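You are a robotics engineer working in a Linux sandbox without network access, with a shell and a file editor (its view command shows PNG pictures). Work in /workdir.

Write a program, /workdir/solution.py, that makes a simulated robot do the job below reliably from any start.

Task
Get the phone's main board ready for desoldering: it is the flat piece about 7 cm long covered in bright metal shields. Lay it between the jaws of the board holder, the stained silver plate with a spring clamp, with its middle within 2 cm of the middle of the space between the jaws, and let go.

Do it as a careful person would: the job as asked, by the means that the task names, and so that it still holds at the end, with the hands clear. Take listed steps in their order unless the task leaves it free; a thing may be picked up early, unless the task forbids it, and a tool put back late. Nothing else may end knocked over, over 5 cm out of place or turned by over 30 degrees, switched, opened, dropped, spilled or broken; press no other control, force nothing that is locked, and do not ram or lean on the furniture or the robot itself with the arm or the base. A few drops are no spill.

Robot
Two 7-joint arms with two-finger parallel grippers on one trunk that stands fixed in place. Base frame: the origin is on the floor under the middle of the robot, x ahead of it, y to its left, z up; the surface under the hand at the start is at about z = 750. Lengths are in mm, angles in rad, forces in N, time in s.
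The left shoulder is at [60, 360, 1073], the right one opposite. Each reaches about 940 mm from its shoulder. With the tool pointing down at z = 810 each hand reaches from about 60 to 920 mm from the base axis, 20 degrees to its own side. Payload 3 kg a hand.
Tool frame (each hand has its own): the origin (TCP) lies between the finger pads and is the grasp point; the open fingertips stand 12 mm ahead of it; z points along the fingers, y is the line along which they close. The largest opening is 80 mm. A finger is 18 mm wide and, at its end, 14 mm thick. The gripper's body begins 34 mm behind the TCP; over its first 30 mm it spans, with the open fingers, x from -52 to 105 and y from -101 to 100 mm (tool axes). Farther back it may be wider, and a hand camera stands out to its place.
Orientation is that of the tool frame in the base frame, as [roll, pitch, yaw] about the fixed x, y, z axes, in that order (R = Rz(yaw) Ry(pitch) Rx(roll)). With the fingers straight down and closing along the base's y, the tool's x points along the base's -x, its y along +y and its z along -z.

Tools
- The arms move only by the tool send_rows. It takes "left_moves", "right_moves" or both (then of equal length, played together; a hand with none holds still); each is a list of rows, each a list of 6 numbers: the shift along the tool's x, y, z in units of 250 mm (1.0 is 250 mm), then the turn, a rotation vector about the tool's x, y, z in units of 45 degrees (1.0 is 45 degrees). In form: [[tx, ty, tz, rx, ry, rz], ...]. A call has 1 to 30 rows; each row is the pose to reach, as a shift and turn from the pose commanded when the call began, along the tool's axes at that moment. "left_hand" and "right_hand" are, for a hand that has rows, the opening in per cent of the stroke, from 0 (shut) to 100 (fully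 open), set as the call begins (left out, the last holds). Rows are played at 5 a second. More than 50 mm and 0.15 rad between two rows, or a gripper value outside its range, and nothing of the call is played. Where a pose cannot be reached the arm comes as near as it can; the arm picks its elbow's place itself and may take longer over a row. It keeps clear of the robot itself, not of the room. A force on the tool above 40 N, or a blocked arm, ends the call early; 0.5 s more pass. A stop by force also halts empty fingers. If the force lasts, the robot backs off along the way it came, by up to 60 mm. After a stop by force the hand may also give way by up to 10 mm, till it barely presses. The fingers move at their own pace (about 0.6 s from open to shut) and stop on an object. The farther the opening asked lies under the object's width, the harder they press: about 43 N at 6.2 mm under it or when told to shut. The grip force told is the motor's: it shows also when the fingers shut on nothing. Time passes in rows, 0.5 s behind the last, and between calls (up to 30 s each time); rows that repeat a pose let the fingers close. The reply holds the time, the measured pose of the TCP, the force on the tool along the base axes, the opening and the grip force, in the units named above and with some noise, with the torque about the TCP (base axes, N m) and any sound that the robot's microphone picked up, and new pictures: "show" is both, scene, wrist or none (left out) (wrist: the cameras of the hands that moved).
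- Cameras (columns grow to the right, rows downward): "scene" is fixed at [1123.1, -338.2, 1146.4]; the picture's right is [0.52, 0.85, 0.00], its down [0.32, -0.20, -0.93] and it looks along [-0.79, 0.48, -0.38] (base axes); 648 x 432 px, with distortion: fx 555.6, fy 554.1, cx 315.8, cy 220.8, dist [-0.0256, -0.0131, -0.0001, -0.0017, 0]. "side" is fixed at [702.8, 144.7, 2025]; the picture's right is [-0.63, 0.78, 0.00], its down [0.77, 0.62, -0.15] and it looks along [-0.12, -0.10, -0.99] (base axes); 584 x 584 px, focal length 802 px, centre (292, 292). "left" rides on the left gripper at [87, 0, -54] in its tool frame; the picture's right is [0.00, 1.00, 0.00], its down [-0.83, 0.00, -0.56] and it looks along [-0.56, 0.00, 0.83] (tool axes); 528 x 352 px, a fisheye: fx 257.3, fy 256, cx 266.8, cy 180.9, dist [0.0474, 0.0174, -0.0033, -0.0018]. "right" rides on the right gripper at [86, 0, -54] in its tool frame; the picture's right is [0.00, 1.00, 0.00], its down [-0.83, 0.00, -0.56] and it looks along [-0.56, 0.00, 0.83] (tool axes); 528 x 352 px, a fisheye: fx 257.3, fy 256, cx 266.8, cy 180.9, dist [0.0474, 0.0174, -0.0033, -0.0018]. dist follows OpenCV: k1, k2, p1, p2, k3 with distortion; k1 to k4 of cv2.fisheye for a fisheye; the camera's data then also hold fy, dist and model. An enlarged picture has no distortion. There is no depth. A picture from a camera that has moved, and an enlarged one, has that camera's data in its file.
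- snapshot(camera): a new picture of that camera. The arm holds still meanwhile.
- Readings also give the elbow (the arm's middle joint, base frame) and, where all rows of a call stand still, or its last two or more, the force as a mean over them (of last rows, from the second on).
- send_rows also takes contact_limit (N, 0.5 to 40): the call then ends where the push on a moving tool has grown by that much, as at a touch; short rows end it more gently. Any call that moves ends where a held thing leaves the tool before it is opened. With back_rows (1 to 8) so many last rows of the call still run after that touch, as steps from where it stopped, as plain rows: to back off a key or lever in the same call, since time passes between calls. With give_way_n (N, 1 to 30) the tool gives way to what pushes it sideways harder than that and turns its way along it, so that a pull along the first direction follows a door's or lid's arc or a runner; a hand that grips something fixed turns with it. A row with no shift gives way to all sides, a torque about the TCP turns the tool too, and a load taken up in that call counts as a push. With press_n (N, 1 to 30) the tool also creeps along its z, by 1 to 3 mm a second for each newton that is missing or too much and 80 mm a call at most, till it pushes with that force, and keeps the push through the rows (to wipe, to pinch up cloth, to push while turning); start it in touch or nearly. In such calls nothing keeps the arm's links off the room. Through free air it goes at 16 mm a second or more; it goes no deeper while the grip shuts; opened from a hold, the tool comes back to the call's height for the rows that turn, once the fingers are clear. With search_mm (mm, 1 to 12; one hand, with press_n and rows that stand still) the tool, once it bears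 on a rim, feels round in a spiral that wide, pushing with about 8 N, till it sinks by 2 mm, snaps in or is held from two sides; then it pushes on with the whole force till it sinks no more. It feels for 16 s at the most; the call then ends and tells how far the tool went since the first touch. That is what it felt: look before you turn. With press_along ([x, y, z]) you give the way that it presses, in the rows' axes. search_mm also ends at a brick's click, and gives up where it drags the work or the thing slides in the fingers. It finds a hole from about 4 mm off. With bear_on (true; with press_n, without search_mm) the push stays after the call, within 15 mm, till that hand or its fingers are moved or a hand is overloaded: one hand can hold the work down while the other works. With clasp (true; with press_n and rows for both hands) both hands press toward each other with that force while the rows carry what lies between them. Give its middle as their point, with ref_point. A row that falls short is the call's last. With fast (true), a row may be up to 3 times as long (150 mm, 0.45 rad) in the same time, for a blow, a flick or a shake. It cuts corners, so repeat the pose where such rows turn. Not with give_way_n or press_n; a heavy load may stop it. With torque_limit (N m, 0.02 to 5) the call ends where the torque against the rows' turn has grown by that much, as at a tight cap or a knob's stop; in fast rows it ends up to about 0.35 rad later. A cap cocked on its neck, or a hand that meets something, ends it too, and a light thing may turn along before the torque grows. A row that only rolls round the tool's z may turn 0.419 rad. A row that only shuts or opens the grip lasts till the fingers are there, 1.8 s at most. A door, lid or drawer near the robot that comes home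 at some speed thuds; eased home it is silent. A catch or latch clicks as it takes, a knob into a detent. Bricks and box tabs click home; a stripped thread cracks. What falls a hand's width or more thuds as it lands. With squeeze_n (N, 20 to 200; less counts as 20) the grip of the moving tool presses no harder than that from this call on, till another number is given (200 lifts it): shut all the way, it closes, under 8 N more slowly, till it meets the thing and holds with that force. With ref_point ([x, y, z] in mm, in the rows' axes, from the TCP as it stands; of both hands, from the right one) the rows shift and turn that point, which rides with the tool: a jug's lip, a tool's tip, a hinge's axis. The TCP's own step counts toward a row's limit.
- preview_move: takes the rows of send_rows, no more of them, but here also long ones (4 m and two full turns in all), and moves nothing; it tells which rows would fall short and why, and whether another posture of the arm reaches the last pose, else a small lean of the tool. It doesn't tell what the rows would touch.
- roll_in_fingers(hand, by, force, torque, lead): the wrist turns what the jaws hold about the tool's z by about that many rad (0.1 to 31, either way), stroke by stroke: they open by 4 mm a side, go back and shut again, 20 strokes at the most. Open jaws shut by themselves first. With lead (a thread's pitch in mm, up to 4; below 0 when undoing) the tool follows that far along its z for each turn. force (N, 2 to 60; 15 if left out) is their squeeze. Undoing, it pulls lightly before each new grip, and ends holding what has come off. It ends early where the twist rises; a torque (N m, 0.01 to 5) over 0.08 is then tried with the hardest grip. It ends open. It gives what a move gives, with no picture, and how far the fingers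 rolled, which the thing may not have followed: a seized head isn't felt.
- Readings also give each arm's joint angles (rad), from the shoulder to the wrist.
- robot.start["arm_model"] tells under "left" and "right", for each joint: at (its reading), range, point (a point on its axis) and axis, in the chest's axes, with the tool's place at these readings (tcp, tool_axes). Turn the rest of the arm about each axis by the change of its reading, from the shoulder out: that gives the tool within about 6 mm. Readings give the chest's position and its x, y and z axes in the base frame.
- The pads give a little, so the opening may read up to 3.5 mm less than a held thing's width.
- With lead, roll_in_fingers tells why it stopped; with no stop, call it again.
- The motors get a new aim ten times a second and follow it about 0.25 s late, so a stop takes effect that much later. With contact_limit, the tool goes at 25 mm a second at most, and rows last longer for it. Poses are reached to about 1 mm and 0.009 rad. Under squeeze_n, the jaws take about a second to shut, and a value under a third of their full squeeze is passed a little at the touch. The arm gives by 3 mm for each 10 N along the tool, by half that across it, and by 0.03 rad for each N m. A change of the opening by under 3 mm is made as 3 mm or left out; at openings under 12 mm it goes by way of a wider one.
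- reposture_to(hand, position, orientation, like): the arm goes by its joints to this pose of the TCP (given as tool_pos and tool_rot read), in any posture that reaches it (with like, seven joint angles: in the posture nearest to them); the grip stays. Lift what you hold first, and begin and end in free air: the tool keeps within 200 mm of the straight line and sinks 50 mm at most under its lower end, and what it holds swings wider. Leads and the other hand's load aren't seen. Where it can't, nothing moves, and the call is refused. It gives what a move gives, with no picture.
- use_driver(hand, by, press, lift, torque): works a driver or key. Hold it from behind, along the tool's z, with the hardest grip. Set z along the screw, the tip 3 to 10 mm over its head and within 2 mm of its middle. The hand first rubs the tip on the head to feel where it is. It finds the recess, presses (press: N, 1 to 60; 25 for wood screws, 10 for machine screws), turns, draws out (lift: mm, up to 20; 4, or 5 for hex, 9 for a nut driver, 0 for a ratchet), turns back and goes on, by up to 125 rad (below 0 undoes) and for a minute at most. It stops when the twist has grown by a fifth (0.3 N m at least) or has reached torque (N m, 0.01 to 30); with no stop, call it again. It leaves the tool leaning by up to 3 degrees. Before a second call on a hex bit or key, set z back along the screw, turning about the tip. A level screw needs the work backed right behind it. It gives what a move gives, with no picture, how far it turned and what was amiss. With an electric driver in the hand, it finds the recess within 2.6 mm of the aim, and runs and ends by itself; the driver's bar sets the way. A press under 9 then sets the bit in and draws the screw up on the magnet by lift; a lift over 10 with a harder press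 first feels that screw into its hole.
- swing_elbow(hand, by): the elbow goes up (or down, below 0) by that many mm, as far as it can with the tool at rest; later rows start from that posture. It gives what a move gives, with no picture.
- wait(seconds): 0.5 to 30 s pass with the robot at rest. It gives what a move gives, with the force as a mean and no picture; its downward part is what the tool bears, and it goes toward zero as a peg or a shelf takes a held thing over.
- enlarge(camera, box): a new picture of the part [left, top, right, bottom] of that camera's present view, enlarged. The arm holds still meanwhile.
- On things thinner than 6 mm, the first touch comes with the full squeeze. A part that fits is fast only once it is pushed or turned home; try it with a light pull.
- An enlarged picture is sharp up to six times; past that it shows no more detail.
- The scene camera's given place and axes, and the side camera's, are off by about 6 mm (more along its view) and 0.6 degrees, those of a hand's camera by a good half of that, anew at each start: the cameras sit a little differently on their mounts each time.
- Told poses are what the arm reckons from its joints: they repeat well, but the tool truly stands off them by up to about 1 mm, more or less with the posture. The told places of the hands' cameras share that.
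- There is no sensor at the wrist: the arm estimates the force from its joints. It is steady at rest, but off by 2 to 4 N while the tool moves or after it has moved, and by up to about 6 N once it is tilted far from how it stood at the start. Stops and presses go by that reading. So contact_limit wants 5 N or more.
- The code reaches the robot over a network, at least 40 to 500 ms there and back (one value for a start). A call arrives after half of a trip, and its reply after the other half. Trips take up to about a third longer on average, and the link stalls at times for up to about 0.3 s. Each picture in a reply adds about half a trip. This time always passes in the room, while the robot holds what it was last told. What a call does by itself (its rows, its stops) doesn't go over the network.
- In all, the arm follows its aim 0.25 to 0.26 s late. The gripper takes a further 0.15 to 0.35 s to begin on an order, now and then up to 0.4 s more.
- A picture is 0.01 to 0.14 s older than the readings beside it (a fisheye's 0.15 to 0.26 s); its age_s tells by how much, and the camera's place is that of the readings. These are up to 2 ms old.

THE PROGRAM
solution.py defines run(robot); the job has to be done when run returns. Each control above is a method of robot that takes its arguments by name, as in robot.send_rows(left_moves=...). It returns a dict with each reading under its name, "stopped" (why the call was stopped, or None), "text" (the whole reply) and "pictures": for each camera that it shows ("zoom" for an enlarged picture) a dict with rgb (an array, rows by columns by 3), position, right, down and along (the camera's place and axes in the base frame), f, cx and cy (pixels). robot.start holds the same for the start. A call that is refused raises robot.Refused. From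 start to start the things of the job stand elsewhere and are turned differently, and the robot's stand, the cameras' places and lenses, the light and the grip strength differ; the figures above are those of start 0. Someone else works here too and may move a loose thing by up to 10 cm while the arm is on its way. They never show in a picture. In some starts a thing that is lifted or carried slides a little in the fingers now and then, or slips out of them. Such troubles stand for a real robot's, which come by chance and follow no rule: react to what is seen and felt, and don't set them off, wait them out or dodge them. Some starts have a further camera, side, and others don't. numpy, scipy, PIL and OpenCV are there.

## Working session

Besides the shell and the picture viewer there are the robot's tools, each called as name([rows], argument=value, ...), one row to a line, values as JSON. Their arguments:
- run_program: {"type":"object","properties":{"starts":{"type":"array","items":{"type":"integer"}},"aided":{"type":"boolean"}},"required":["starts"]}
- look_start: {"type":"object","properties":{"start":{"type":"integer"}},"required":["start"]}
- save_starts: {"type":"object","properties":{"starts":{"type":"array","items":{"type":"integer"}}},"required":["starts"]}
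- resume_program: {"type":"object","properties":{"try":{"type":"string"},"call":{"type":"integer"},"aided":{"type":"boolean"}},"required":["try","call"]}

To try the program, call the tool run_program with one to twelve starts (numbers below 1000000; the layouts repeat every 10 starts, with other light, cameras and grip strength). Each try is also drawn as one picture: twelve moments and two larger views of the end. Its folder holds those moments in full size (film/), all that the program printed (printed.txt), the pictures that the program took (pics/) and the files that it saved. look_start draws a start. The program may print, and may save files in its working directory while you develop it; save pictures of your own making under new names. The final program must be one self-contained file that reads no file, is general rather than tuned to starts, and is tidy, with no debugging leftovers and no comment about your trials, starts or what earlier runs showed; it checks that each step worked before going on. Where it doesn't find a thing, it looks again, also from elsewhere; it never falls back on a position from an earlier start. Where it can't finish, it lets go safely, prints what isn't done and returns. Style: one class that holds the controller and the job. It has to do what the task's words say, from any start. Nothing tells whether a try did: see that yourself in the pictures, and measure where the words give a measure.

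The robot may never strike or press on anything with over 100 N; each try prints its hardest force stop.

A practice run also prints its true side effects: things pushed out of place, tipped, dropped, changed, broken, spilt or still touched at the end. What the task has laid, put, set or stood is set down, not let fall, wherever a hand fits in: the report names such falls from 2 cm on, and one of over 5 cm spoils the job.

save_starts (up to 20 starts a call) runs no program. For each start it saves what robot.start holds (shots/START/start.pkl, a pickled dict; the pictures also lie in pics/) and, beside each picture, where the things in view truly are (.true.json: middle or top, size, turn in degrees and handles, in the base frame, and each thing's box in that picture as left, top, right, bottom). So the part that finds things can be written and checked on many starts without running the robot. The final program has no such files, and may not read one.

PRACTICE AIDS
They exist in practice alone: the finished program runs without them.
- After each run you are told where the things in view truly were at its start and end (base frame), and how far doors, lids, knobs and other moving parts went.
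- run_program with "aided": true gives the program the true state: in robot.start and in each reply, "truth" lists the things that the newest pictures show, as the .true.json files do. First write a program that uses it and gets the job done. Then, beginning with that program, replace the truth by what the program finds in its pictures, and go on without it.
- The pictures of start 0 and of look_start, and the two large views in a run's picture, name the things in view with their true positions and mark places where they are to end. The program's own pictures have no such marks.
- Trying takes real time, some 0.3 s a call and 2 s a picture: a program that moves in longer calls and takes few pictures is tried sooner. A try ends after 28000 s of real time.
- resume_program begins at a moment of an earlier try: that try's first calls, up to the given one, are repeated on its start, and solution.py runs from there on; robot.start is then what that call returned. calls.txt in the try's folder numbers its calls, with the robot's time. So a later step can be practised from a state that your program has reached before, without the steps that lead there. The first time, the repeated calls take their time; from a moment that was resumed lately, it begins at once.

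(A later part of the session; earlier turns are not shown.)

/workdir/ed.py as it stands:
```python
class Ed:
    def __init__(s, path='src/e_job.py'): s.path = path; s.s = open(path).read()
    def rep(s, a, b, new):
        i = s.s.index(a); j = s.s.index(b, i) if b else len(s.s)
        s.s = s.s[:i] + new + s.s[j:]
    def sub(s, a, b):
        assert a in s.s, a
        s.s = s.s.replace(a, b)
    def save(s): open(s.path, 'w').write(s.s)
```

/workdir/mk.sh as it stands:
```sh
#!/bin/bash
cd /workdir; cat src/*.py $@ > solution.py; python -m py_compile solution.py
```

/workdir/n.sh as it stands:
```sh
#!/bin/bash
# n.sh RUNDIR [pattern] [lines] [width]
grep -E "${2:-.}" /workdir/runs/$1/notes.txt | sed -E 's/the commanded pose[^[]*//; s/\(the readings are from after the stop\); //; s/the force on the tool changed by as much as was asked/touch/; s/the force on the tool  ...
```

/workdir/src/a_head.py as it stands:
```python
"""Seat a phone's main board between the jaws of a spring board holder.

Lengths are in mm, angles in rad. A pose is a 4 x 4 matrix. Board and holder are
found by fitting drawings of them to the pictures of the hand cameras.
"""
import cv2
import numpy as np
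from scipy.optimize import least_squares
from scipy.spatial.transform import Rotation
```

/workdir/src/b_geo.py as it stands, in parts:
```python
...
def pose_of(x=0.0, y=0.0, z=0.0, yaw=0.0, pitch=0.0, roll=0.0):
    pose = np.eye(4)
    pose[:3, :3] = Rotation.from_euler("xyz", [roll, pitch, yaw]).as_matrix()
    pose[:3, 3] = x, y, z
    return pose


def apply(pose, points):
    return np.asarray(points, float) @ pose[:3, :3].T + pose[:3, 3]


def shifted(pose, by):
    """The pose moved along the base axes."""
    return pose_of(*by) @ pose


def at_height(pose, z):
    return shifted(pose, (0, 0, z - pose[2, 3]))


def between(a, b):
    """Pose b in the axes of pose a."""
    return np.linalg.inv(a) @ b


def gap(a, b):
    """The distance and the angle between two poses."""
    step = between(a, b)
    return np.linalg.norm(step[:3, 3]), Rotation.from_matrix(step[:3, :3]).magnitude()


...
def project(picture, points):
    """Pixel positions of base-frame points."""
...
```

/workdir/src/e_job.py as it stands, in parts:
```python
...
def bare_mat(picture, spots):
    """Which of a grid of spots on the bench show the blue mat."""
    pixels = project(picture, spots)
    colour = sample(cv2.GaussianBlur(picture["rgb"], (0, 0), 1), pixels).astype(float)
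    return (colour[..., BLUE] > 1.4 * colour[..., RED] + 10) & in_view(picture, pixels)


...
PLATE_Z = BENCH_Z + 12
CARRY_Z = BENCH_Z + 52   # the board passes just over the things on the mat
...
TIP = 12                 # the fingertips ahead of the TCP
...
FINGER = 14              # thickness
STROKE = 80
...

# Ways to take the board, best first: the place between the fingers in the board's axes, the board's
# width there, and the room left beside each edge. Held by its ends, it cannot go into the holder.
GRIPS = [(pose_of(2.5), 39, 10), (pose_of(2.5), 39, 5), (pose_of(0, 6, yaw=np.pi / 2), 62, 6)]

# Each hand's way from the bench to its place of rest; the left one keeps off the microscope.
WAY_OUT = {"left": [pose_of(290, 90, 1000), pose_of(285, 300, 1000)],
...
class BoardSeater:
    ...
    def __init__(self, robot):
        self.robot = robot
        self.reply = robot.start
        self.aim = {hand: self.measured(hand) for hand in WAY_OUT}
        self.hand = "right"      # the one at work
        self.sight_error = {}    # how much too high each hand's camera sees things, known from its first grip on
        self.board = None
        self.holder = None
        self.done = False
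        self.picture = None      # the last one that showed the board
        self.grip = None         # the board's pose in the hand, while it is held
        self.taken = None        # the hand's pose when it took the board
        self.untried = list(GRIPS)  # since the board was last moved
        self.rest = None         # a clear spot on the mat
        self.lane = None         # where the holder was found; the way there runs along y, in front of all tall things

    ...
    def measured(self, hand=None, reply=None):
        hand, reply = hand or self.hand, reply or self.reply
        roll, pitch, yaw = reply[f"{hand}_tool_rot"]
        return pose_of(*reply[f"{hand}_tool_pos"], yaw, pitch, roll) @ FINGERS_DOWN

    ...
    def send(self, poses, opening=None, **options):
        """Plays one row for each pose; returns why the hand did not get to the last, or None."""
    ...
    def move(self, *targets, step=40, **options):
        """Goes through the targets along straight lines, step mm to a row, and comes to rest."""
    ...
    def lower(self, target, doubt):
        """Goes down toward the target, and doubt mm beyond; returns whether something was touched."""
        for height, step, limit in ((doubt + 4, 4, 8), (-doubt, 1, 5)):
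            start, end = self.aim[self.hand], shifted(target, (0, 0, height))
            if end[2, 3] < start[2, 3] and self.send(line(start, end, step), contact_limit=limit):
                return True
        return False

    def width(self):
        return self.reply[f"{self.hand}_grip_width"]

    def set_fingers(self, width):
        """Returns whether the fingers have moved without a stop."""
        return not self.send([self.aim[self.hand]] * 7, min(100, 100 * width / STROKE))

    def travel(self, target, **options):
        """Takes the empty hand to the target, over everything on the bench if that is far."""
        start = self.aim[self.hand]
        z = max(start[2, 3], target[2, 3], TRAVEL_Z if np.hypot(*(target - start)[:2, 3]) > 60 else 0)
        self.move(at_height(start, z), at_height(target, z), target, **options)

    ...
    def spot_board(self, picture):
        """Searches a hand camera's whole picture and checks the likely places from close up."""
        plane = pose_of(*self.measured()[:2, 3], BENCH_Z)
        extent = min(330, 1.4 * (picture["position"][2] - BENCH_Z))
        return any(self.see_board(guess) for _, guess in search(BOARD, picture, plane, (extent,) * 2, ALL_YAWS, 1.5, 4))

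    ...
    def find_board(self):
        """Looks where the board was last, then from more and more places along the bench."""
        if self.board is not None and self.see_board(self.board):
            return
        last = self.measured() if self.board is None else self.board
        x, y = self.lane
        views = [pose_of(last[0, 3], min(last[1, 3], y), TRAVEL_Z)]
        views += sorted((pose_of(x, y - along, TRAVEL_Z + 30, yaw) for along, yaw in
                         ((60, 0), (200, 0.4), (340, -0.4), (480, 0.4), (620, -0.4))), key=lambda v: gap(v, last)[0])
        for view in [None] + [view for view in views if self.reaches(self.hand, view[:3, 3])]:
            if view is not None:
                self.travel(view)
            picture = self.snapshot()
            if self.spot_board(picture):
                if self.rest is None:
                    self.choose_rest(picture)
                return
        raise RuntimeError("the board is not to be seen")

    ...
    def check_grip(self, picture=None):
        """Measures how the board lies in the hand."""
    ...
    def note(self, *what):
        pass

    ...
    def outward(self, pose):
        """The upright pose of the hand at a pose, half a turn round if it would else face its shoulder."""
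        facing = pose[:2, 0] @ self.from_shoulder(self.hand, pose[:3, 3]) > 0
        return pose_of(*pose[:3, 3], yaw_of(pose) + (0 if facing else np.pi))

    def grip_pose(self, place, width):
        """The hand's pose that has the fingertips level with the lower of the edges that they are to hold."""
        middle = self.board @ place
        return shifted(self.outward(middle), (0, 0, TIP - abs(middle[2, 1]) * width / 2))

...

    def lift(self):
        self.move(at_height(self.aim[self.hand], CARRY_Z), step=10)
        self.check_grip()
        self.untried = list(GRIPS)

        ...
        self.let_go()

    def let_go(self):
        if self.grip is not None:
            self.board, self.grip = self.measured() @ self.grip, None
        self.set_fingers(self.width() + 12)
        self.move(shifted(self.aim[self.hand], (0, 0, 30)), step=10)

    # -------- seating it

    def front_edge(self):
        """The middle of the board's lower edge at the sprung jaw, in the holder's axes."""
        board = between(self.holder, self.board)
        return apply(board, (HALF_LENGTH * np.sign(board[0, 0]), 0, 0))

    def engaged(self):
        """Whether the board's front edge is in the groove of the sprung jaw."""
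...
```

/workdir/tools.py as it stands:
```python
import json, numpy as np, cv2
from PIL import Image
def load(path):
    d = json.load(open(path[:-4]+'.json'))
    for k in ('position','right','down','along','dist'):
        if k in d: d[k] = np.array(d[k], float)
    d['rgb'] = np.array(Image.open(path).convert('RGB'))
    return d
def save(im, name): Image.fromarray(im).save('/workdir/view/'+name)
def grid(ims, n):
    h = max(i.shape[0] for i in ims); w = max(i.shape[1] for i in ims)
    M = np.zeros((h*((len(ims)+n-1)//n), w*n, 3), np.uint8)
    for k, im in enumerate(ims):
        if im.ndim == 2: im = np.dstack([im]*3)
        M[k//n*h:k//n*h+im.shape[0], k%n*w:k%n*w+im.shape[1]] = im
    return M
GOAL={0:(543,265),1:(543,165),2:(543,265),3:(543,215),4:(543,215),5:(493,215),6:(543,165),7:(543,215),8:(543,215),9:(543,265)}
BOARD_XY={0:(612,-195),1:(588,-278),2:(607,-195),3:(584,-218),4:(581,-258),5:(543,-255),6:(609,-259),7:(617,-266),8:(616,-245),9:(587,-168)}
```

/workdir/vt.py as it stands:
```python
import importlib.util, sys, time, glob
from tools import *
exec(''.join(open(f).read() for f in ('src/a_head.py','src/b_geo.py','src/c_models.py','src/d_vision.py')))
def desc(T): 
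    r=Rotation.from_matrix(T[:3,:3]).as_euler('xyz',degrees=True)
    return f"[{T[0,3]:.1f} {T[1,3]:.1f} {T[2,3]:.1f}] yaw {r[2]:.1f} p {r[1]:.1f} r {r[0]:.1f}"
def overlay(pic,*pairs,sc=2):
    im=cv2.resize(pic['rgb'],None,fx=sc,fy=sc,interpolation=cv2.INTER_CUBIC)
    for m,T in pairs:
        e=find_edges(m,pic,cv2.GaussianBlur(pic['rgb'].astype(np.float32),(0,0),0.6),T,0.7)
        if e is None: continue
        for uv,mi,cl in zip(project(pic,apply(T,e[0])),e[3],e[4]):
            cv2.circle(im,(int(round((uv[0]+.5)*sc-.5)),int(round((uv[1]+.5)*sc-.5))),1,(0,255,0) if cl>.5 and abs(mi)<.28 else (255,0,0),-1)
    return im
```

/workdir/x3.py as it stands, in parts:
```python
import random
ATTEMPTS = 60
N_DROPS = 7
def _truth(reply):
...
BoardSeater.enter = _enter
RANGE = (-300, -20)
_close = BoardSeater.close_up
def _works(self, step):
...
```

```bash
cd /workdir; python - <<'E'
from ed import Ed
e = Ed()
e.sub("import cv2\n", "import cv2\n") if False else None
e.rep('# Ways to take the board', '# Each hand', '''# Ways to take the board, best first: the place between the fingers in the board's axes, the board's width
# there, the room left beside each edge, and whether that room has to be made first.
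Way = namedtuple("Way", "place width room cleared")
ACROSS, BY_ENDS = (pose_of(2.5), 39), (pose_of(0, 6, yaw=np.pi / 2), 62)
WAYS = [Way(*ACROSS, 10, False), Way(*ACROSS, 5, False), Way(*BY_ENDS, 6, False),
        Way(*ACROSS, 4, True), Way(*BY_ENDS, 4, True)]

''')
e.sub('''        self.untried = list(GRIPS)  # since the board was last moved
''', '''        self.tried = []          # the ways to take the board that were tried where it lies
''')
e.sub('''            if self.spot_board(picture):
''', '''            if self.spot_board(picture):
                self.tried = []
''')
e.rep('    def grip_pose(', '    def lift(', '''    def grip_pose(self, way):
        """The hand's pose that has the fingertips level with the lower of the edges that they are to hold."""
        middle = self.board @ way.place
        return shifted(self.outward(middle), (0, 0, TIP - abs(middle[2, 1]) * way.width / 2))

    def hover(self, way):
        """Takes the hand over the board and measures the board from there."""
        before = self.board
        self.travel(shifted(self.grip_pose(way), (0, 0, 55)))
        self.find_board()
        distance, angle = gap(before, self.board)
        if distance > 20 or angle > 0.4:
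            raise RuntimeError("the board has moved")

    def hindrance(self, way):
        """How much speaks against a way to take the board: a slope between the fingers, things under them."""
        middle = self.board @ way.place
        across = way.width / 2 + np.linspace(3, way.room + FINGER + 2, 10)
        spots = apply(middle, np.dstack(np.meshgrid(np.linspace(-11, 11, 10), np.r_[-across, across], 0)))
        cluttered = 0 if way.cleared else 1 - bare_mat(self.picture, spots).mean()
        return cluttered + max(0, abs(middle[2, 1]) - 0.06) * (0.3 if way.cleared else 1)

    def choose_way(self):
        """The best way to take the board that has not been tried; at first, one that can go into the holder."""
        x, y, z = between(self.holder, self.board)[:3, 3]
        on_holder = -45 < x < 80 and abs(y) < 42 and z > -4
        ranks = [rank for rank, way in enumerate(WAYS) if not (way.cleared and on_holder)]
        if len(self.tried) >= len(ranks):
            self.tried = []
        ranks = [rank for rank in ranks if rank not in self.tried] if self.tried else ranks[:2]
        self.note("costs", ranks, np.array([self.hindrance(WAYS[rank]) * 100 for rank in ranks]), self.board)
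        self.tried.append(min(ranks, key=lambda rank: self.hindrance(WAYS[rank]) + 0.05 * rank))
        self.note("way", self.tried[-1])
        return WAYS[self.tried[-1]]

    def clear_beside(self, way):
        """With shut fingers, draws the board down from what it leans on, or eases aside what lies against it."""
        middle = self.board @ way.place
        top = shifted(self.outward(middle), (0, 0, TIP + 3))
        self.move(shifted(top, (0, 0, 30)), opening=0, step=10)
        self.lower(top, 12)
        downhill = middle[:3, 1] * (-1 if middle[2, 1] > 0 else 1)
        if downhill[2] < -0.12:
            steps = [(0, 0, -3) + length * downhill for length in (0, 22)]
        else:
            steps = [(0, 0, 1) + side * (way.width / 2 + way.room + 1) * downhill for side in (0, 1, -1, 0)]
        self.move(*(shifted(self.aim[self.hand], step) for step in steps), step=3, contact_limit=20)
        self.hover(way)

    def pick(self):
        """Sets the fingertips beside the board, as low as they go, and closes them on its edges."""
        self.hover(WAYS[0])
        way = self.choose_way()
        if way.cleared:
            self.clear_beside(way)
        target, sure = self.grip_pose(way), self.hand in self.sight_error
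        self.move(shifted(target, (0, 0, 35)), opening=100 * (way.width + 2 * way.room) / STROKE, step=10)
        if self.lower(target, 2.5 if sure else 14):
            if self.measured()[2, 3] > target[2, 3] + (2.5 if sure else 12):
                raise RuntimeError("a finger has come down on something")
            self.send([shifted(self.aim[self.hand], (0, 0, -1))] * 2)
            self.move(at_height(self.aim[self.hand], self.measured()[2, 3] + 0.2))
        self.taken, self.grip = self.measured(), between(self.measured(), self.board)
        if not self.set_fingers(0):
            self.set_fingers(0)
        self.note("width", self.width(), self.measured())
        if not 20 < self.width() < way.width + 3:
            raise RuntimeError("the fingers have not closed on the board's edges")
        self.check_grip()
        if not sure:
            self.sight_error[self.hand] = error = target[2, 3] - self.taken[2, 3]
            self.board, self.grip = shifted(self.board, (0, 0, -error)), shifted(self.grip, (0, 0, -error))
            self.holder = at_height(self.holder, PLATE_Z)

''')
e.sub("        self.untried = list(GRIPS)\n", "        self.tried = []\n")
e.rep('    def let_go(', '    # -------- seating it', '''    def let_go(self):
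        if self.grip is not None:
            self.board, self.grip = self.measured() @ self.grip, None
            self.set_fingers(self.width() + 11)
        self.move(at_height(self.aim[self.hand], max(self.aim[self.hand][2, 3], CARRY_Z + 12)), step=10)

''')
e.save()
h = Ed('src/a_head.py'); h.sub("import cv2\n", "from collections import namedtuple\n\nimport cv2\n"); h.save()
E
python - <<'E'
from ed import Ed
e = Ed('/workdir/x3.py')
e.rep('_close = ', '_fb = ', '')
e.sub("RANGE = (-300, -20)", "RANGE = (-230, -60)")
e.sub("N_DROPS = 7", "N_DROPS = 4")
e.sub("ATTEMPTS = 60", "ATTEMPTS = 32")
e.save()
E
cat > s.sh <<'E'
#!/bin/bash
# compact story of a run
grep -E "${2:-DROP|FAIL|width|costs|way|seated}" /workdir/runs/$1/notes.txt | grep -v "FAIL attempt dropped" | sed -E 's/ H\[.*//; s/ jaw.*//; s/\.[0-9]+//g; s/ +/ /g; s/FAIL attempt //; s/a finger has come down on something/HIGH/; s/the fingers have not closed on the board.s edges/MISS/; s/stopped in //; s/\((left|right) hand\): //; s/the held thing left the tool.*/LEFT/; s/^[0-9]+ [lr] (way|HIGH|MISS|width)/\1/; s/(width [0-9]+) \[[^]]*\]/\1/' | awk '{ if ($0 ~ /^(way|HIGH|MISS|width)/) printf " %s", $0; else printf "\n%s", $0 } END {print ""}' | cut -c1-${3:-170}
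E
chmod +x s.sh; ./mk.sh dev.py x3.py
```

```text
(no output)
```

run_program(starts=[7,3,4,0], aided=true)

```text
start 7: the program ran to its end; ended at 247 s after 191 calls; force stops 1, the hardest at 40 N; side effects: none; picture: runs/019_start7/film.png
truly, at the start (base frame, mm): phone main board middle [617.0, -266.0, 754.0], turned -90.0 degrees; holder jaws top [543.0, 215.0, 772.0], turned -64.0 degrees; ring light thumbscrew middle [538.0, 357.0, 971.0], turned to -0.0 degrees (shut 0.0, open 360.0); zoom knob middle [522.0, 377.0, 997.0], turned to 0.0 degrees (shut 0.0, open 270.0); focus knob middle [661.0, 324.0, 965.0], turned to -0.2 degrees (shut -300.0, open 300.0); microscope head middle [562.0, 400.0, 1048.0], slid to -0.0 (shut -20.0, open 20.0); toothbrush middle [525.0, 67.0, 758.0], turned 129.0 degrees; holder jaw middle [569.0, 228.0, 771.0], slid to -3.0 (shut -3.0, open 8.0); board holder middle [560.0, 223.0, 769.0], turned -64.0 degrees; alcohol bottle cap middle [697.0, 12.0, 868.0], turned -138.0 degrees; soldering iron middle [471.0, 255.0, 764.0], turned 180.0 degrees; crumpled tissue middle [600.0, 90.0, 760.0]; copper wick end middle [550.0, 256.0, 765.0], turned to 0.0 degrees (shut -60.0, open 60.0); used wick piece middle [551.0, 36.0, 753.0], turned -90.0 degrees; copper wick middle middle [540.0, 269.0, 764.0], turned to 0.2 degrees (shut -60.0, open 60.0); copper wick root middle [528.0, 281.0, 763.0], turned to 2.2 degrees (shut -60.0, open 60.0)
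truly, at the end (base frame, mm): phone main board middle [526.0, -17.0, 767.0], turned 129.0 degrees; holder jaws top [543.0, 215.0, 772.0], turned -64.0 degrees; steel dipping dish middle [705.0, -360.0, 764.0], turned -90.0 degrees; zoom knob middle [522.0, 377.0, 997.0], turned to 0.0 degrees (shut 0.0, open 270.0); ring light thumbscrew middle [538.0, 357.0, 971.0], turned to -0.0 degrees (shut 0.0, open 360.0); scrap tin middle [705.0, -560.0, 768.0], turned -90.0 degrees; plate temperature dial middle [770.0, -484.0, 779.0], turned to 0.0 degrees (shut 0.0, open 270.0); microscope head middle [562.0, 400.0, 1048.0], slid to -0.0 (shut -20.0, open 20.0); preheating plate switch middle [767.0, -540.0, 775.0], turned to -0.0 degrees (shut 0.0, open 44.0); soldering iron middle [471.0, 255.0, 764.0], turned 180.0 degrees; solder wick spool middle [511.0, 305.0, 764.0], turned -90.0 degrees; copper wick root middle [528.0, 281.0, 763.0], turned to 2.2 degrees (shut -60.0, open 60.0); preheating plate middle [854.0, -460.0, 789.0], turned -90.0 degrees; copper wick middle middle [540.0, 269.0, 764.0], turned to 0.2 degrees (shut -60.0, open 60.0); preheating plate cord middle [831.0, -294.0, 766.0]; copper wick end middle [550.0, 256.0, 765.0], turned to 0.0 degrees (shut -60.0, open 60.0)
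truly, parts that move: ring light thumbscrew turns from 0 (shut) to 360 (open) degrees: -0 at the start, -0 to -0 on the way, -0 at the end; zoom knob turns from 0 (shut) to 270 (open) degrees: 0 at the start, 0 to 0 on the way, 0 at the end; focus knob turns from -300 (shut) to 300 (open) degrees: -0.2 at the start, -0.2 to -0.2 on the way, -0.2 at the end; microscope head slides from -20 (shut) to 20 (open) mm: -0 at the start, -0 to -0 on the way, -0 at the end; holder jaw slides from -3 (shut) to 8 (open) mm: -3 at the start, -3 to -3 on the way, -3 at the end; copper wick end turns from -60 (shut) to 60 (open) degrees: 0 at the start, 0 to 0 on the way, 0 at the end; copper wick middle turns from -60 (shut) to 60 (open) degrees: 0.2 at the start, 0.2 to 0.2 on the way, 0.2 at the end; copper wick root turns from -60 (shut) to 60 (open) degrees: 2.2 at the start, 2.2 to 2.2 on the way, 2.2 at the end
attempt dropped
attempt dropped
attempt dropped
attempt the board is not to be seen

start 3: the program ran to its end; ended at 267 s after 162 calls; force stops 1, the hardest at 40 N; side effects: none; picture: runs/019_start3/film.png
truly, at the start (base frame, mm): phone main board middle [584.0, -218.0, 754.0], turned -90.0 degrees; holder jaws top [543.0, 215.0, 772.0], turned -64.0 degrees; focus knob middle [661.0, 324.0, 965.0], turned to -0.2 degrees (shut -300.0, open 300.0); ring light thumbscrew middle [538.0, 357.0, 971.0], turned to -0.0 degrees (shut 0.0, open 360.0); zoom knob middle [522.0, 377.0, 997.0], turned to 0.0 degrees (shut 0.0, open 270.0); microscope head middle [562.0, 400.0, 1048.0], slid to -0.0 (shut -20.0, open 20.0); ring light switch middle [630.0, 438.0, 1023.0], turned to 44.0 degrees (shut 0.0, open 44.0); holder jaw middle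 [569.0, 228.0, 771.0], slid to -3.0 (shut -3.0, open 8.0); board holder middle [560.0, 223.0, 769.0], turned -64.0 degrees; glue tube cap middle [666.0, 226.0, 776.0], turned 174.0 degrees; black screwdriver middle [644.0, 234.0, 768.0], turned -174.0 degrees; copper wick end middle [550.0, 256.0, 765.0], turned to 0.0 degrees (shut -60.0, open 60.0); copper wick middle middle [540.0, 269.0, 764.0], turned to 0.2 degrees (shut -60.0, open 60.0); copper wick root middle [528.0, 281.0, 763.0], turned to 2.2 degrees (shut -60.0, open 60.0); alcohol bottle cap middle [697.0, 12.0, 868.0], turned -138.0 degrees; solder paste jar middle [566.0, 320.0, 775.0], turned 10.0 degrees
truly, at the end (base frame, mm): phone main board middle [526.0, -37.0, 771.0], turned -61.0 degrees; holder jaws top [543.0, 215.0, 772.0], turned -64.0 degrees; steel dipping dish middle [705.0, -360.0, 764.0], turned -90.0 degrees; zoom knob middle [522.0, 377.0, 997.0], turned to 0.0 degrees (shut 0.0, open 270.0); scrap tin middle [705.0, -560.0, 768.0], turned -90.0 degrees; plate temperature dial middle [770.0, -484.0, 779.0], turned to 0.0 degrees (shut 0.0, open 270.0); microscope head middle [562.0, 400.0, 1048.0], slid to -0.0 (shut -20.0, open 20.0); preheating plate switch middle [767.0, -540.0, 775.0], turned to -0.0 degrees (shut 0.0, open 44.0); soldering iron middle [471.0, 255.0, 764.0], turned 180.0 degrees; solder wick spool middle [511.0, 305.0, 764.0], turned -90.0 degrees; preheating plate middle [854.0, -460.0, 789.0], turned -90.0 degrees; preheating plate cord middle [831.0, -294.0, 766.0]; plastic pry pick middle [545.0, -100.0, 753.0], turned -90.0 degrees; solder paste jar middle [566.0, 320.0, 775.0], turned 10.0 degrees; stencil case middle [512.0, -100.0, 754.0], turned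 -90.0 degrees; board holder middle [560.0, 223.0, 769.0], turned -64.0 degrees
truly, parts that move: focus knob turns from -300 (shut) to 300 (open) degrees: -0.2 at the start, -0.2 to -0.2 on the way, -0.2 at the end; ring light thumbscrew turns from 0 (shut) to 360 (open) degrees: -0 at the start, -0 to -0 on the way, -0 at the end; zoom knob turns from 0 (shut) to 270 (open) degrees: 0 at the start, 0 to 0 on the way, 0 at the end; microscope head slides from -20 (shut) to 20 (open) mm: -0 at the start, -0 to -0 on the way, -0 at the end; ring light switch turns from 0 (shut) to 44 (open) degrees: 44 at the start, 44 to 44 on the way, 44 at the end; holder jaw slides from -3 (shut) to 8 (open) mm: -3 at the start, -3 to -3 on the way, -3 at the end; copper wick end turns from -60 (shut) to 60 (open) degrees: 0 at the start, 0 to 0 on the way, 0 at the end; copper wick middle turns from -60 (shut) to 60 (open) degrees: 0.2 at the start, 0.2 to 0.2 on the way, 0.2 at the end
attempt dropped
attempt a finger has come down on something
attempt dropped
attempt the board is not to be seen

start 4: the program ran to its end; ended at 640 s after 395 calls; force stops 0; side effects: none; picture: runs/019_start4/film.png
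truly, at the start (base frame, mm): phone main board middle [581.0, -258.0, 754.0], turned -90.0 degrees; holder jaws top [543.0, 215.0, 772.0], turned -64.0 degrees; focus knob middle [661.0, 324.0, 965.0], turned to -0.2 degrees (shut -300.0, open 300.0); glue tube cap middle [666.0, 226.0, 776.0], turned 174.0 degrees; black screwdriver middle [644.0, 234.0, 768.0], turned -174.0 degrees; clear dust cap middle [731.0, 169.0, 771.0], turned -85.0 degrees; remover needle cap middle [706.0, 275.0, 772.0], turned 57.0 degrees; glue remover bottle middle [737.0, 254.0, 772.0], turned 57.0 degrees; glue tube middle [672.0, 285.0, 772.0], turned 174.0 degrees; alcohol bottle cap middle [697.0, 12.0, 868.0], turned -138.0 degrees; iron temperature dial middle [785.0, 156.0, 787.0], turned to 180.0 degrees (shut 0.0, open 270.0); dispensing nozzle middle [750.0, 202.0, 762.0], turned -178.0 degrees; steel pry card middle [696.0, 135.0, 753.0], turned -89.0 degrees; holder jaw middle [569.0, 228.0, 771.0], slid to -3.0 (shut -3.0, open 8.0); charging socket middle [667.0, 117.0, 754.0], turned -90.0 degrees; pry card sleeve middle [736.0, 131.0, 758.0], turned -90.0 degrees
truly, at the end (base frame, mm): phone main board middle [545.0, 212.0, 773.0], turned -64.0 degrees; holder jaws top [543.0, 215.0, 772.0], turned -64.0 degrees; toothbrush middle [521.0, 73.0, 759.0], turned 127.0 degrees; grey screwdriver middle [536.0, -26.0, 761.0], turned 104.0 degrees; used wick piece middle [551.0, 39.0, 753.0], turned -81.0 degrees; flux syringe cap middle [532.0, -49.0, 761.0], turned 116.0 degrees; flux syringe middle [566.0, -32.0, 764.0], turned 116.0 degrees; earpiece speaker middle [554.0, -52.0, 754.0], turned -89.0 degrees; steel spatula middle [613.0, 51.0, 756.0], turned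 116.0 degrees; crumpled tissue middle [611.0, 95.0, 759.0]; stencil case middle [512.0, -100.0, 754.0], turned -90.0 degrees; soldering iron middle [471.0, 255.0, 764.0], turned 180.0 degrees; charging board middle [627.0, 14.0, 754.0], turned -90.0 degrees; board holder middle [560.0, 223.0, 769.0], turned -64.0 degrees; plastic pry pick middle [545.0, -100.0, 753.0], turned -90.0 degrees; green film scrap middle [637.0, 44.0, 753.0], turned -90.0 degrees
truly, parts that move: focus knob turns from -300 (shut) to 300 (open) degrees: -0.2 at the start, -0.2 to -0.2 on the way, -0.2 at the end; iron temperature dial turns from 0 (shut) to 270 (open) degrees: 180 at the start, 180 to 180 on the way, 180 at the end; holder jaw slides from -3 (shut) to 8 (open) mm: -3 at the start, -3 to 2.8 on the way, -0 at the end; zoom knob turns from 0 (shut) to 270 (open) degrees: 0 at the start, 0 to 0 on the way, 0 at the end; microscope head slides from -20 (shut) to 20 (open) mm: -0 at the start, -0 to -0 on the way, -0 at the end; tweezers arm turns from 0 (shut) to 3 (open) degrees: -0 at the start, -0 to -0 on the way, -0 at the end; copper wick end turns from -60 (shut) to 60 (open) degrees: 0 at the start, 0 to 0 on the way, 0 at the end; copper wick middle turns from -60 (shut) to 60 (open) degrees: 0.2 at the start, 0.2 to 0.2 on the way, 0.2 at the end
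attempt the board has moved
attempt dropped
attempt a finger has come down on something
attempt a finger has come down on something
attempt a finger has come down on something
attempt dropped
attempt a finger has come down on something
attempt the board is not seen in the hand
attempt a finger has come down on something
attempt the board is not seen in the hand
attempt a finger has come down on something
attempt the board is not seen in the hand
attempt a finger has come down on something
attempt the board is not seen in the hand
attempt a finger has come down on something
attempt the board is not seen in the hand
attempt the board is not seen in the hand
attempt a finger has come down on something
attempt a finger has come down on something
attempt a finger has come down on something
attempt a finger has come down on something
attempt a finger has come down on something
attempt the fingers have not closed on the board's edges
attempt stopped in row 4 (right hand): the held thing left the tool; the commanded pose is now the measured one
attempt stopped in row 7 (right hand): the held thing left the tool; the commanded pose is now the measured one
The board is clamped between the jaws of the holder.

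start 0: the program ran to its end; ended at 341 s after 222 calls; force stops 0; side effects: none; picture: runs/019_start0/film.png
truly, at the start (base frame, mm): phone main board middle [612.0, -195.0, 754.0], turned -90.0 degrees; holder jaws top [543.0, 265.0, 772.0], turned -64.0 degrees; ring light thumbscrew middle [538.0, 407.0, 971.0], turned to -0.0 degrees (shut 0.0, open 360.0); zoom knob middle [522.0, 427.0, 997.0], turned to 0.0 degrees (shut 0.0, open 270.0); focus knob middle [661.0, 374.0, 965.0], turned to -0.2 degrees (shut -300.0, open 300.0); microscope head middle [562.0, 450.0, 1048.0], slid to -0.0 (shut -20.0, open 20.0); holder jaw middle [569.0, 278.0, 771.0], slid to -3.0 (shut -3.0, open 8.0); board holder middle [560.0, 273.0, 769.0], turned -64.0 degrees; plastic pry pick middle [545.0, -50.0, 753.0], turned -90.0 degrees; stencil case middle [512.0, -50.0, 754.0], turned -90.0 degrees; soldering iron middle [471.0, 305.0, 764.0], turned 180.0 degrees; copper wick end middle [550.0, 306.0, 765.0], turned to 0.0 degrees (shut -60.0, open 60.0); copper wick middle middle [540.0, 319.0, 764.0], turned to 0.2 degrees (shut -60.0, open 60.0); phone battery middle [617.0, -30.0, 760.0], turned -91.0 degrees; toothbrush middle [525.0, 117.0, 758.0], turned 129.0 degrees; copper wick root middle [528.0, 331.0, 763.0], turned to 2.2 degrees (shut -60.0, open 60.0)
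truly, at the end (base frame, mm): phone main board middle [531.0, 22.0, 767.0], turned -61.0 degrees; holder jaws top [543.0, 265.0, 772.0], turned -64.0 degrees; plastic pry pick middle [545.0, -50.0, 753.0], turned -90.0 degrees; stencil case middle [512.0, -50.0, 754.0], turned -90.0 degrees; steel dipping dish middle [705.0, -310.0, 764.0], turned -90.0 degrees; phone battery middle [617.0, -30.0, 760.0], turned -91.0 degrees; opened phone middle [629.0, -32.0, 757.0], turned -91.0 degrees; marker pen middle [703.0, -78.0, 757.0], turned -1.0 degrees; earpiece speaker middle [554.0, -2.0, 754.0], turned -89.0 degrees; flux syringe cap middle [529.0, 10.0, 762.0], turned 118.0 degrees; flux syringe middle [562.0, 28.0, 762.0], turned 118.0 degrees; grey screwdriver middle [529.0, 43.0, 761.0], turned 124.0 degrees; marker pen cap middle [703.0, -28.0, 757.0], turned -1.0 degrees; purple screwdriver middle [721.0, -47.0, 757.0], turned 2.0 degrees; tweezers arm middle [727.0, -39.0, 757.0], turned to -0.0 degrees (shut 0.0, open 3.0); tweezers middle [727.0, -32.0, 754.0], turned -177.0 degrees
truly, parts that move: ring light thumbscrew turns from 0 (shut) to 360 (open) degrees: -0 at the start, -0 to -0 on the way, -0 at the end; zoom knob turns from 0 (shut) to 270 (open) degrees: 0 at the start, 0 to 0 on the way, 0 at the end; focus knob turns from -300 (shut) to 300 (open) degrees: -0.2 at the start, -0.2 to -0.2 on the way, -0.2 at the end; microscope head slides from -20 (shut) to 20 (open) mm: -0 at the start, -0 to -0 on the way, -0 at the end; holder jaw slides from -3 (shut) to 8 (open) mm: -3 at the start, -3 to -3 on the way, -3 at the end; copper wick end turns from -60 (shut) to 60 (open) degrees: 0 at the start, 0 to 0 on the way, 0 at the end; copper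 wick middle turns from -60 (shut) to 60 (open) degrees: 0.2 at the start, 0.2 to 0.2 on the way, 0.2 at the end; copper wick root turns from -60 (shut) to 60 (open) degrees: 2.2 at the start, 2.2 to 2.2 on the way, 2.2 at the end
attempt stopped in row 10 (left hand): the held thing left the tool; the commanded pose is now the measured one
attempt a finger has come down on something
attempt dropped
attempt a finger has come down on something
attempt the board is not to be seen
```

```bash
cd /workdir; for r in 7 3 4 0; do echo == $r; ./s.sh 019_start$r; done
```

```text
== 7

14 r costs [0, 1] [50. 50.] [613 -267 759 y0 p0 r-0]  way 0  width 38 B[617, -268, 756] y-90 t1 [754, 758]
39 r DROP 1 -113 
62 r costs [0, 1] [12 8] [531 68 763 y19 p1 r-4]  way 0  width 38 B[535, 69, 765] y-71 t6 [761, 770]
80 r DROP 2 -81 
107 r costs [0, 1] [19 14] [536 66 764 y21 p0 r-7]  way 1  width 37 B[539, 68, 766] y-68 t7 [762, 770]
137 r costs [0, 1] [0. 0.] [583 -202 753 y0 p-0 r-0]  way 0  width 38 B[588, -201, 755] y-89 t1 [753, 757]
157 r DROP 3 -183 
200 r the board is not to be seen 
== 3

16 r costs [0, 1] [0. 0.] [583 -220 753 y-0 p0 r0]  way 0  width 38 B[584, -221, 755] y-90 t1 [753, 757]
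43 r DROP 1 -68 
54 r costs [0, 1] [66. 63.] [538 106 758 y32 p0 r-16]  way 0  HIGH 
67 r costs [1, 2, 3, 4] [62 19 6 0. ] [538 106 758 y32 p0 r-16]  way 4  width 60 B[540, 108, 761] y-58 t18 [753, 768]
130 r costs [0, 1] [0. 0.] [563 -210 753 y0 p0 r0]  way 0  width 38 B[565, -211, 756] y-89 t3 [753, 758]
154 r DROP 2 -189 
208 r the board is not to be seen 
== 4

14 r the board has moved 
19 r costs [0, 1] [0. 0.] [653 -217 754 y-4 p0 r0]  way 0  width 38 B[655, -218, 755] y-94 t1 [753, 757]
41 r DROP 1 -118 
50 r costs [0, 1] [45 47. ] [538 34 754 y34 p0 r-0]  way 0  HIGH 
59 r costs [1, 2, 3, 4] [47. 41 0. 0. ] [538 34 754 y34 p-0 r-0]  way 3  HIGH 
87 r costs [1, 2, 4] [11. 41. 0.] [538 34 754 y34 p0 r-0]  way 1  HIGH 
96 r costs [2, 4] [41. 0.] [538 34 754 y34 p-0 r-0]  way 4  width 61 B[540, 36, 755] y-56 t0 [754, 757]
149 r costs [0, 1] [0. 0.] [575 -206 753 y-0 p0 r0]  way 0  width 38 B[576, -208, 755] y-90 t1 [753, 757]
168 r DROP 2 -162 
182 r costs [0, 1] [65 65] [532 3 761 y11 p-0 r-23]  way 0  HIGH 
189 r costs [1, 2, 3, 4] [63 3 10. 0. ] [532 3 761 y11 p-0 r-23]  way 2  width 60 B[532, 6, 764] y-79 t20 [753, 774]
200 r the board is not seen in the hand 
218 r costs [0, 1] [66 63] [530 3 761 y10 p-0 r-22]  way 0  HIGH 
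226 r costs [1, 2, 3, 4] [65 4. 9 0. ] [530 4 761 y10 p-0 r-22]  way 2  width 61 B[530, 7, 763] y-81 t21 [753, 773]
237 r the board is not seen in the hand 
255 r costs [0, 1] [70 66] [528 5 760 y8 p-0 r-21]  way 0  HIGH 
262 r costs [1, 2, 3, 4] [66 4 9 0. ] [528 5 760 y8 p-0 r-21]  way 2  width 61 B[529, 6, 762] y-81 t21 [753, 770]
273 r the board is not seen in the hand 
292 r costs [0, 1] [70 67] [527 4 761 y9 p-0 r-21]  way 0  HIGH 
299 r costs [1, 2, 3, 4] [69 4. 9 0. ] [527 4 760 y9 p0 r-21]  way 2  width 61 B[527, 5, 762] y-81 t20 [754, 770]
311 r the board is not seen in the hand 
329 r costs [0, 1] [73. 70.] [525 4 760 y9 p-0 r-21]  way 0  HIGH 
336 r costs [1, 2, 3, 4] [70 4. 9 0. ] [525 4 760 y9 p-0 r-21]  way 2  width 61 B[525, 6, 762] y-82 t21 [753, 770]
348 r the board is not seen in the hand 
360 r costs [1, 3, 4] [74 9. 0. ] [523 5 760 y8 p0 r-21]  way 4  width 61 B[526, 8, 761] y-82 t19 [753, 769]
393 r the board is not seen in the hand 
405 r costs [1, 3] [69 8. ] [524 7 759 y7 p-0 r-19]  way 3  HIGH 
425 r costs [1] [31] [524 16 754 y13 p-1 r0]  way 1  HIGH 
433 r costs [0, 1] [35 31] [524 16 754 y13 p-1 r0]  way 0  HIGH 
441 r costs [1, 2, 3, 4] [31 11. 0. 0. ] [524 16 754 y13 p-1 r0]  way 3  HIGH 
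467 r costs [1, 2, 4] [ 7. 10 0. ] [524 14 754 y11 p-1 r0]  way 1  HIGH 
475 r costs [2, 4] [10. 0.] [524 14 754 y11 p-1 r0]  way 2  width 0 B[515, 13, 754] y-79 t0 [753, 756] MISS 
499 r costs [4] [0.] [513 12 753 y10 p0 r-0]  way 4  width 58 B[517, 14, 754] y-79 t0 [753, 756]
553 r costs [0, 1] [0. 0.] [575 -207 753 y-0 p0 r-0]  way 0  width 38 B[577, -207, 755] y-90 t1 [753, 757]
569 r row 4 LEFT
578 r costs [0, 1] [0. 0.] [537 -209 753 y3 p0 r0]  way 0  width 38 B[539, -209, 755] y-87 t1 [753, 757]
592 r row 7 LEFT
601 r costs [0, 1] [33 40] [540 -123 758 y22 p-7 r3]  way 0  width 38 B[542, -124, 759] y-67 t7 [754, 765]
636 r seated [0 -3 7 y0 p-0 r0] B[545, 212, 773] y-64 t0 [772, 775]
== 0

16 r costs [0, 1] [15. 5.] [610 -195 756 y-0 p0 r0]  way 1  width 38 B[612, -195, 755] y-90 t1 [753, 757]
62 l costs [0, 1] [0. 0.] [574 -150 758 y-0 p0 r-0]  way 0  width 38 B[577, -151, 755] y-89 t1 [753, 756]
85 l row 10 LEFT
103 l costs [0, 1] [36 29] [548 69 759 y13 p1 r-18]  way 1  HIGH 
113 l costs [0, 2, 3, 4] [36 10. 7 0. ] [548 69 760 y13 p1 r-18]  way 2  width 61 B[547, 74, 761] y-77 t15 [753, 770]
151 l costs [0, 1] [0. 0.] [575 -151 752 y0 p-0 r-0]  way 0  width 38 B[578, -151, 755] y-89 t2 [753, 758]
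175 l DROP 2 -186 
238 l costs [0, 1] [48 56] [528 16 762 y24 p4 r4]  way 0  HIGH 
291 l the board is not to be seen 
```

```bash
cd /workdir; ./n.sh 019_start7 'see_board|DROP 3' 200 120 | sed -n '/DROP 3/,$p' | head -9 | sed -E 's/ jaw.*//'; ./n.sh 019_start3 'see_board|DROP 2' 200 120 | sed -n '/DROP 2/,$p' | head -9| sed -E 's/ jaw.*//';  ./n.sh 019_start0 'see_board|DROP 2' 200 120 | sed -n '/DROP 2/,$p' | awk '$4>0.28' | head -9| sed -E 's/ jaw.*//'
python - <<'E'
import glob
from vt import *
ims=[]
for run,hand,B in (('019_start7','right',(526,-17,767)),('019_start3','right',(526,-37,771)),('019_start0','left',(531,22,767))):
    fs=sorted(glob.glob(f'runs/{run}/pics/*_zoom.png'))[::-1]
    n=0
    for f in fs:
        p=load(f); uv=project(p,np.array(B,float))
        if np.abs(uv-np.array(p['rgb'].shape[1::-1])/2).max()<70 and np.linalg.norm(p['position']-B)<270:
            ims.append(cv2.resize(p['rgb'],(300,300))); n+=1
            if n==2: break
save(grid(ims,3) if len(ims)<4 else grid([ims[i] for i in (0,2,4,1,3,5) if i<len(ims)],3),'a.png')
E
```

```text
157.2 r DROP 3 -183.93 
163.6 r see_board 0.07 [531.7 38.3 797.2 y36.5 p5.7 r-1.9]  B[526, -17, 767] y129 t137 [753, 782]
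163.6 r see_board 0.19 [680.6 -66.5 761.5 y173.7 p1.1 r3.9]  B[526, -17, 767] y129 t137 [753, 782]
163.6 r see_board 0.13 [660.7 -110.2 753.2 y-2 p-1.8 r3.3]  B[526, -17, 767] y129 t137 [753, 782]
163.6 r see_board 0.09 [667.4 -60.1 755 y-99.1 p-1.1 r-0.5]  B[526, -17, 767] y129 t137 [753, 782]
163.6 r see_board 0.08 [605.6 90 754.1 y-68.3 p6.9 r2.5]  B[526, -17, 767] y129 t137 [753, 782]
169.9 r see_board 0.05 [809.9 -94.1 753.2 y-21.2 p2 r-0.9]  B[526, -17, 767] y129 t137 [753, 782]
169.9 r see_board 0.05 [563.7 81.7 753.1 y-79.5 p-6.4 r-1.4]  B[526, -17, 767] y129 t137 [753, 782]
169.9 r see_board 0.10 [653.8 -108.9 757.3 y-1.9 p-5.9 r-17.2]  B[526, -17, 767] y129 t137 [753, 782]
154.6 r DROP 2 -189.88 
161.4 r see_board 0.09 [530.7 30.7 794.1 y22.6 p0.9 r10.3]  B[526, -37, 771] y-61 t41 [753, 788]
161.4 r see_board 0.21 [680.3 -67.2 760.1 y172.9 p0.4 r3.9]  B[526, -37, 771] y-61 t41 [753, 788]
161.4 r see_board 0.24 [530.3 -46.6 757.6 y23.4 p3.6 r-0.4]  B[526, -37, 771] y-61 t41 [753, 788]
161.4 r see_board 0.25 [653.8 -107.9 758.4 y-5 p-0.5 r-10.5]  B[526, -37, 771] y-61 t41 [753, 788]
161.4 r see_board 0.17 [562.7 -36.9 751.9 y146 p2 r-2.1]  B[526, -37, 771] y-61 t41 [753, 788]
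169.6 r see_board 0.04 [562.1 81.8 756.3 y-68.9 p4.9 r1.7]  B[526, -37, 771] y-61 t41 [753, 788]
169.6 r see_board 0.12 [800 262.3 758.1 y141 p1.6 r1.9]  B[526, -37, 771] y-61 t41 [753, 788]
169.6 r see_board 0.10 [647.7 -105.6 760.8 y-4.1 p-3.1 r-13.3]  B[526, -37, 771] y-61 t41 [753, 788]
175.2 l DROP 2 -186.41 
189.5 l see_board 0.29 [533.6 16.3 755.5 y34.6 p-10 r15]  B[531, 22, 767] y-61 t43 [753, 782]
203.2 l see_board 0.49 [528.6 16.3 762.4 y24.6 p4.2 r3.7]  B[531, 22, 767] y-61 t43 [753, 782]
238.3 l see_board 0.49 [528.9 16.6 762.7 y24.5 p4.2 r4.7]  B[531, 22, 767] y-61 t43 [753, 782]
```

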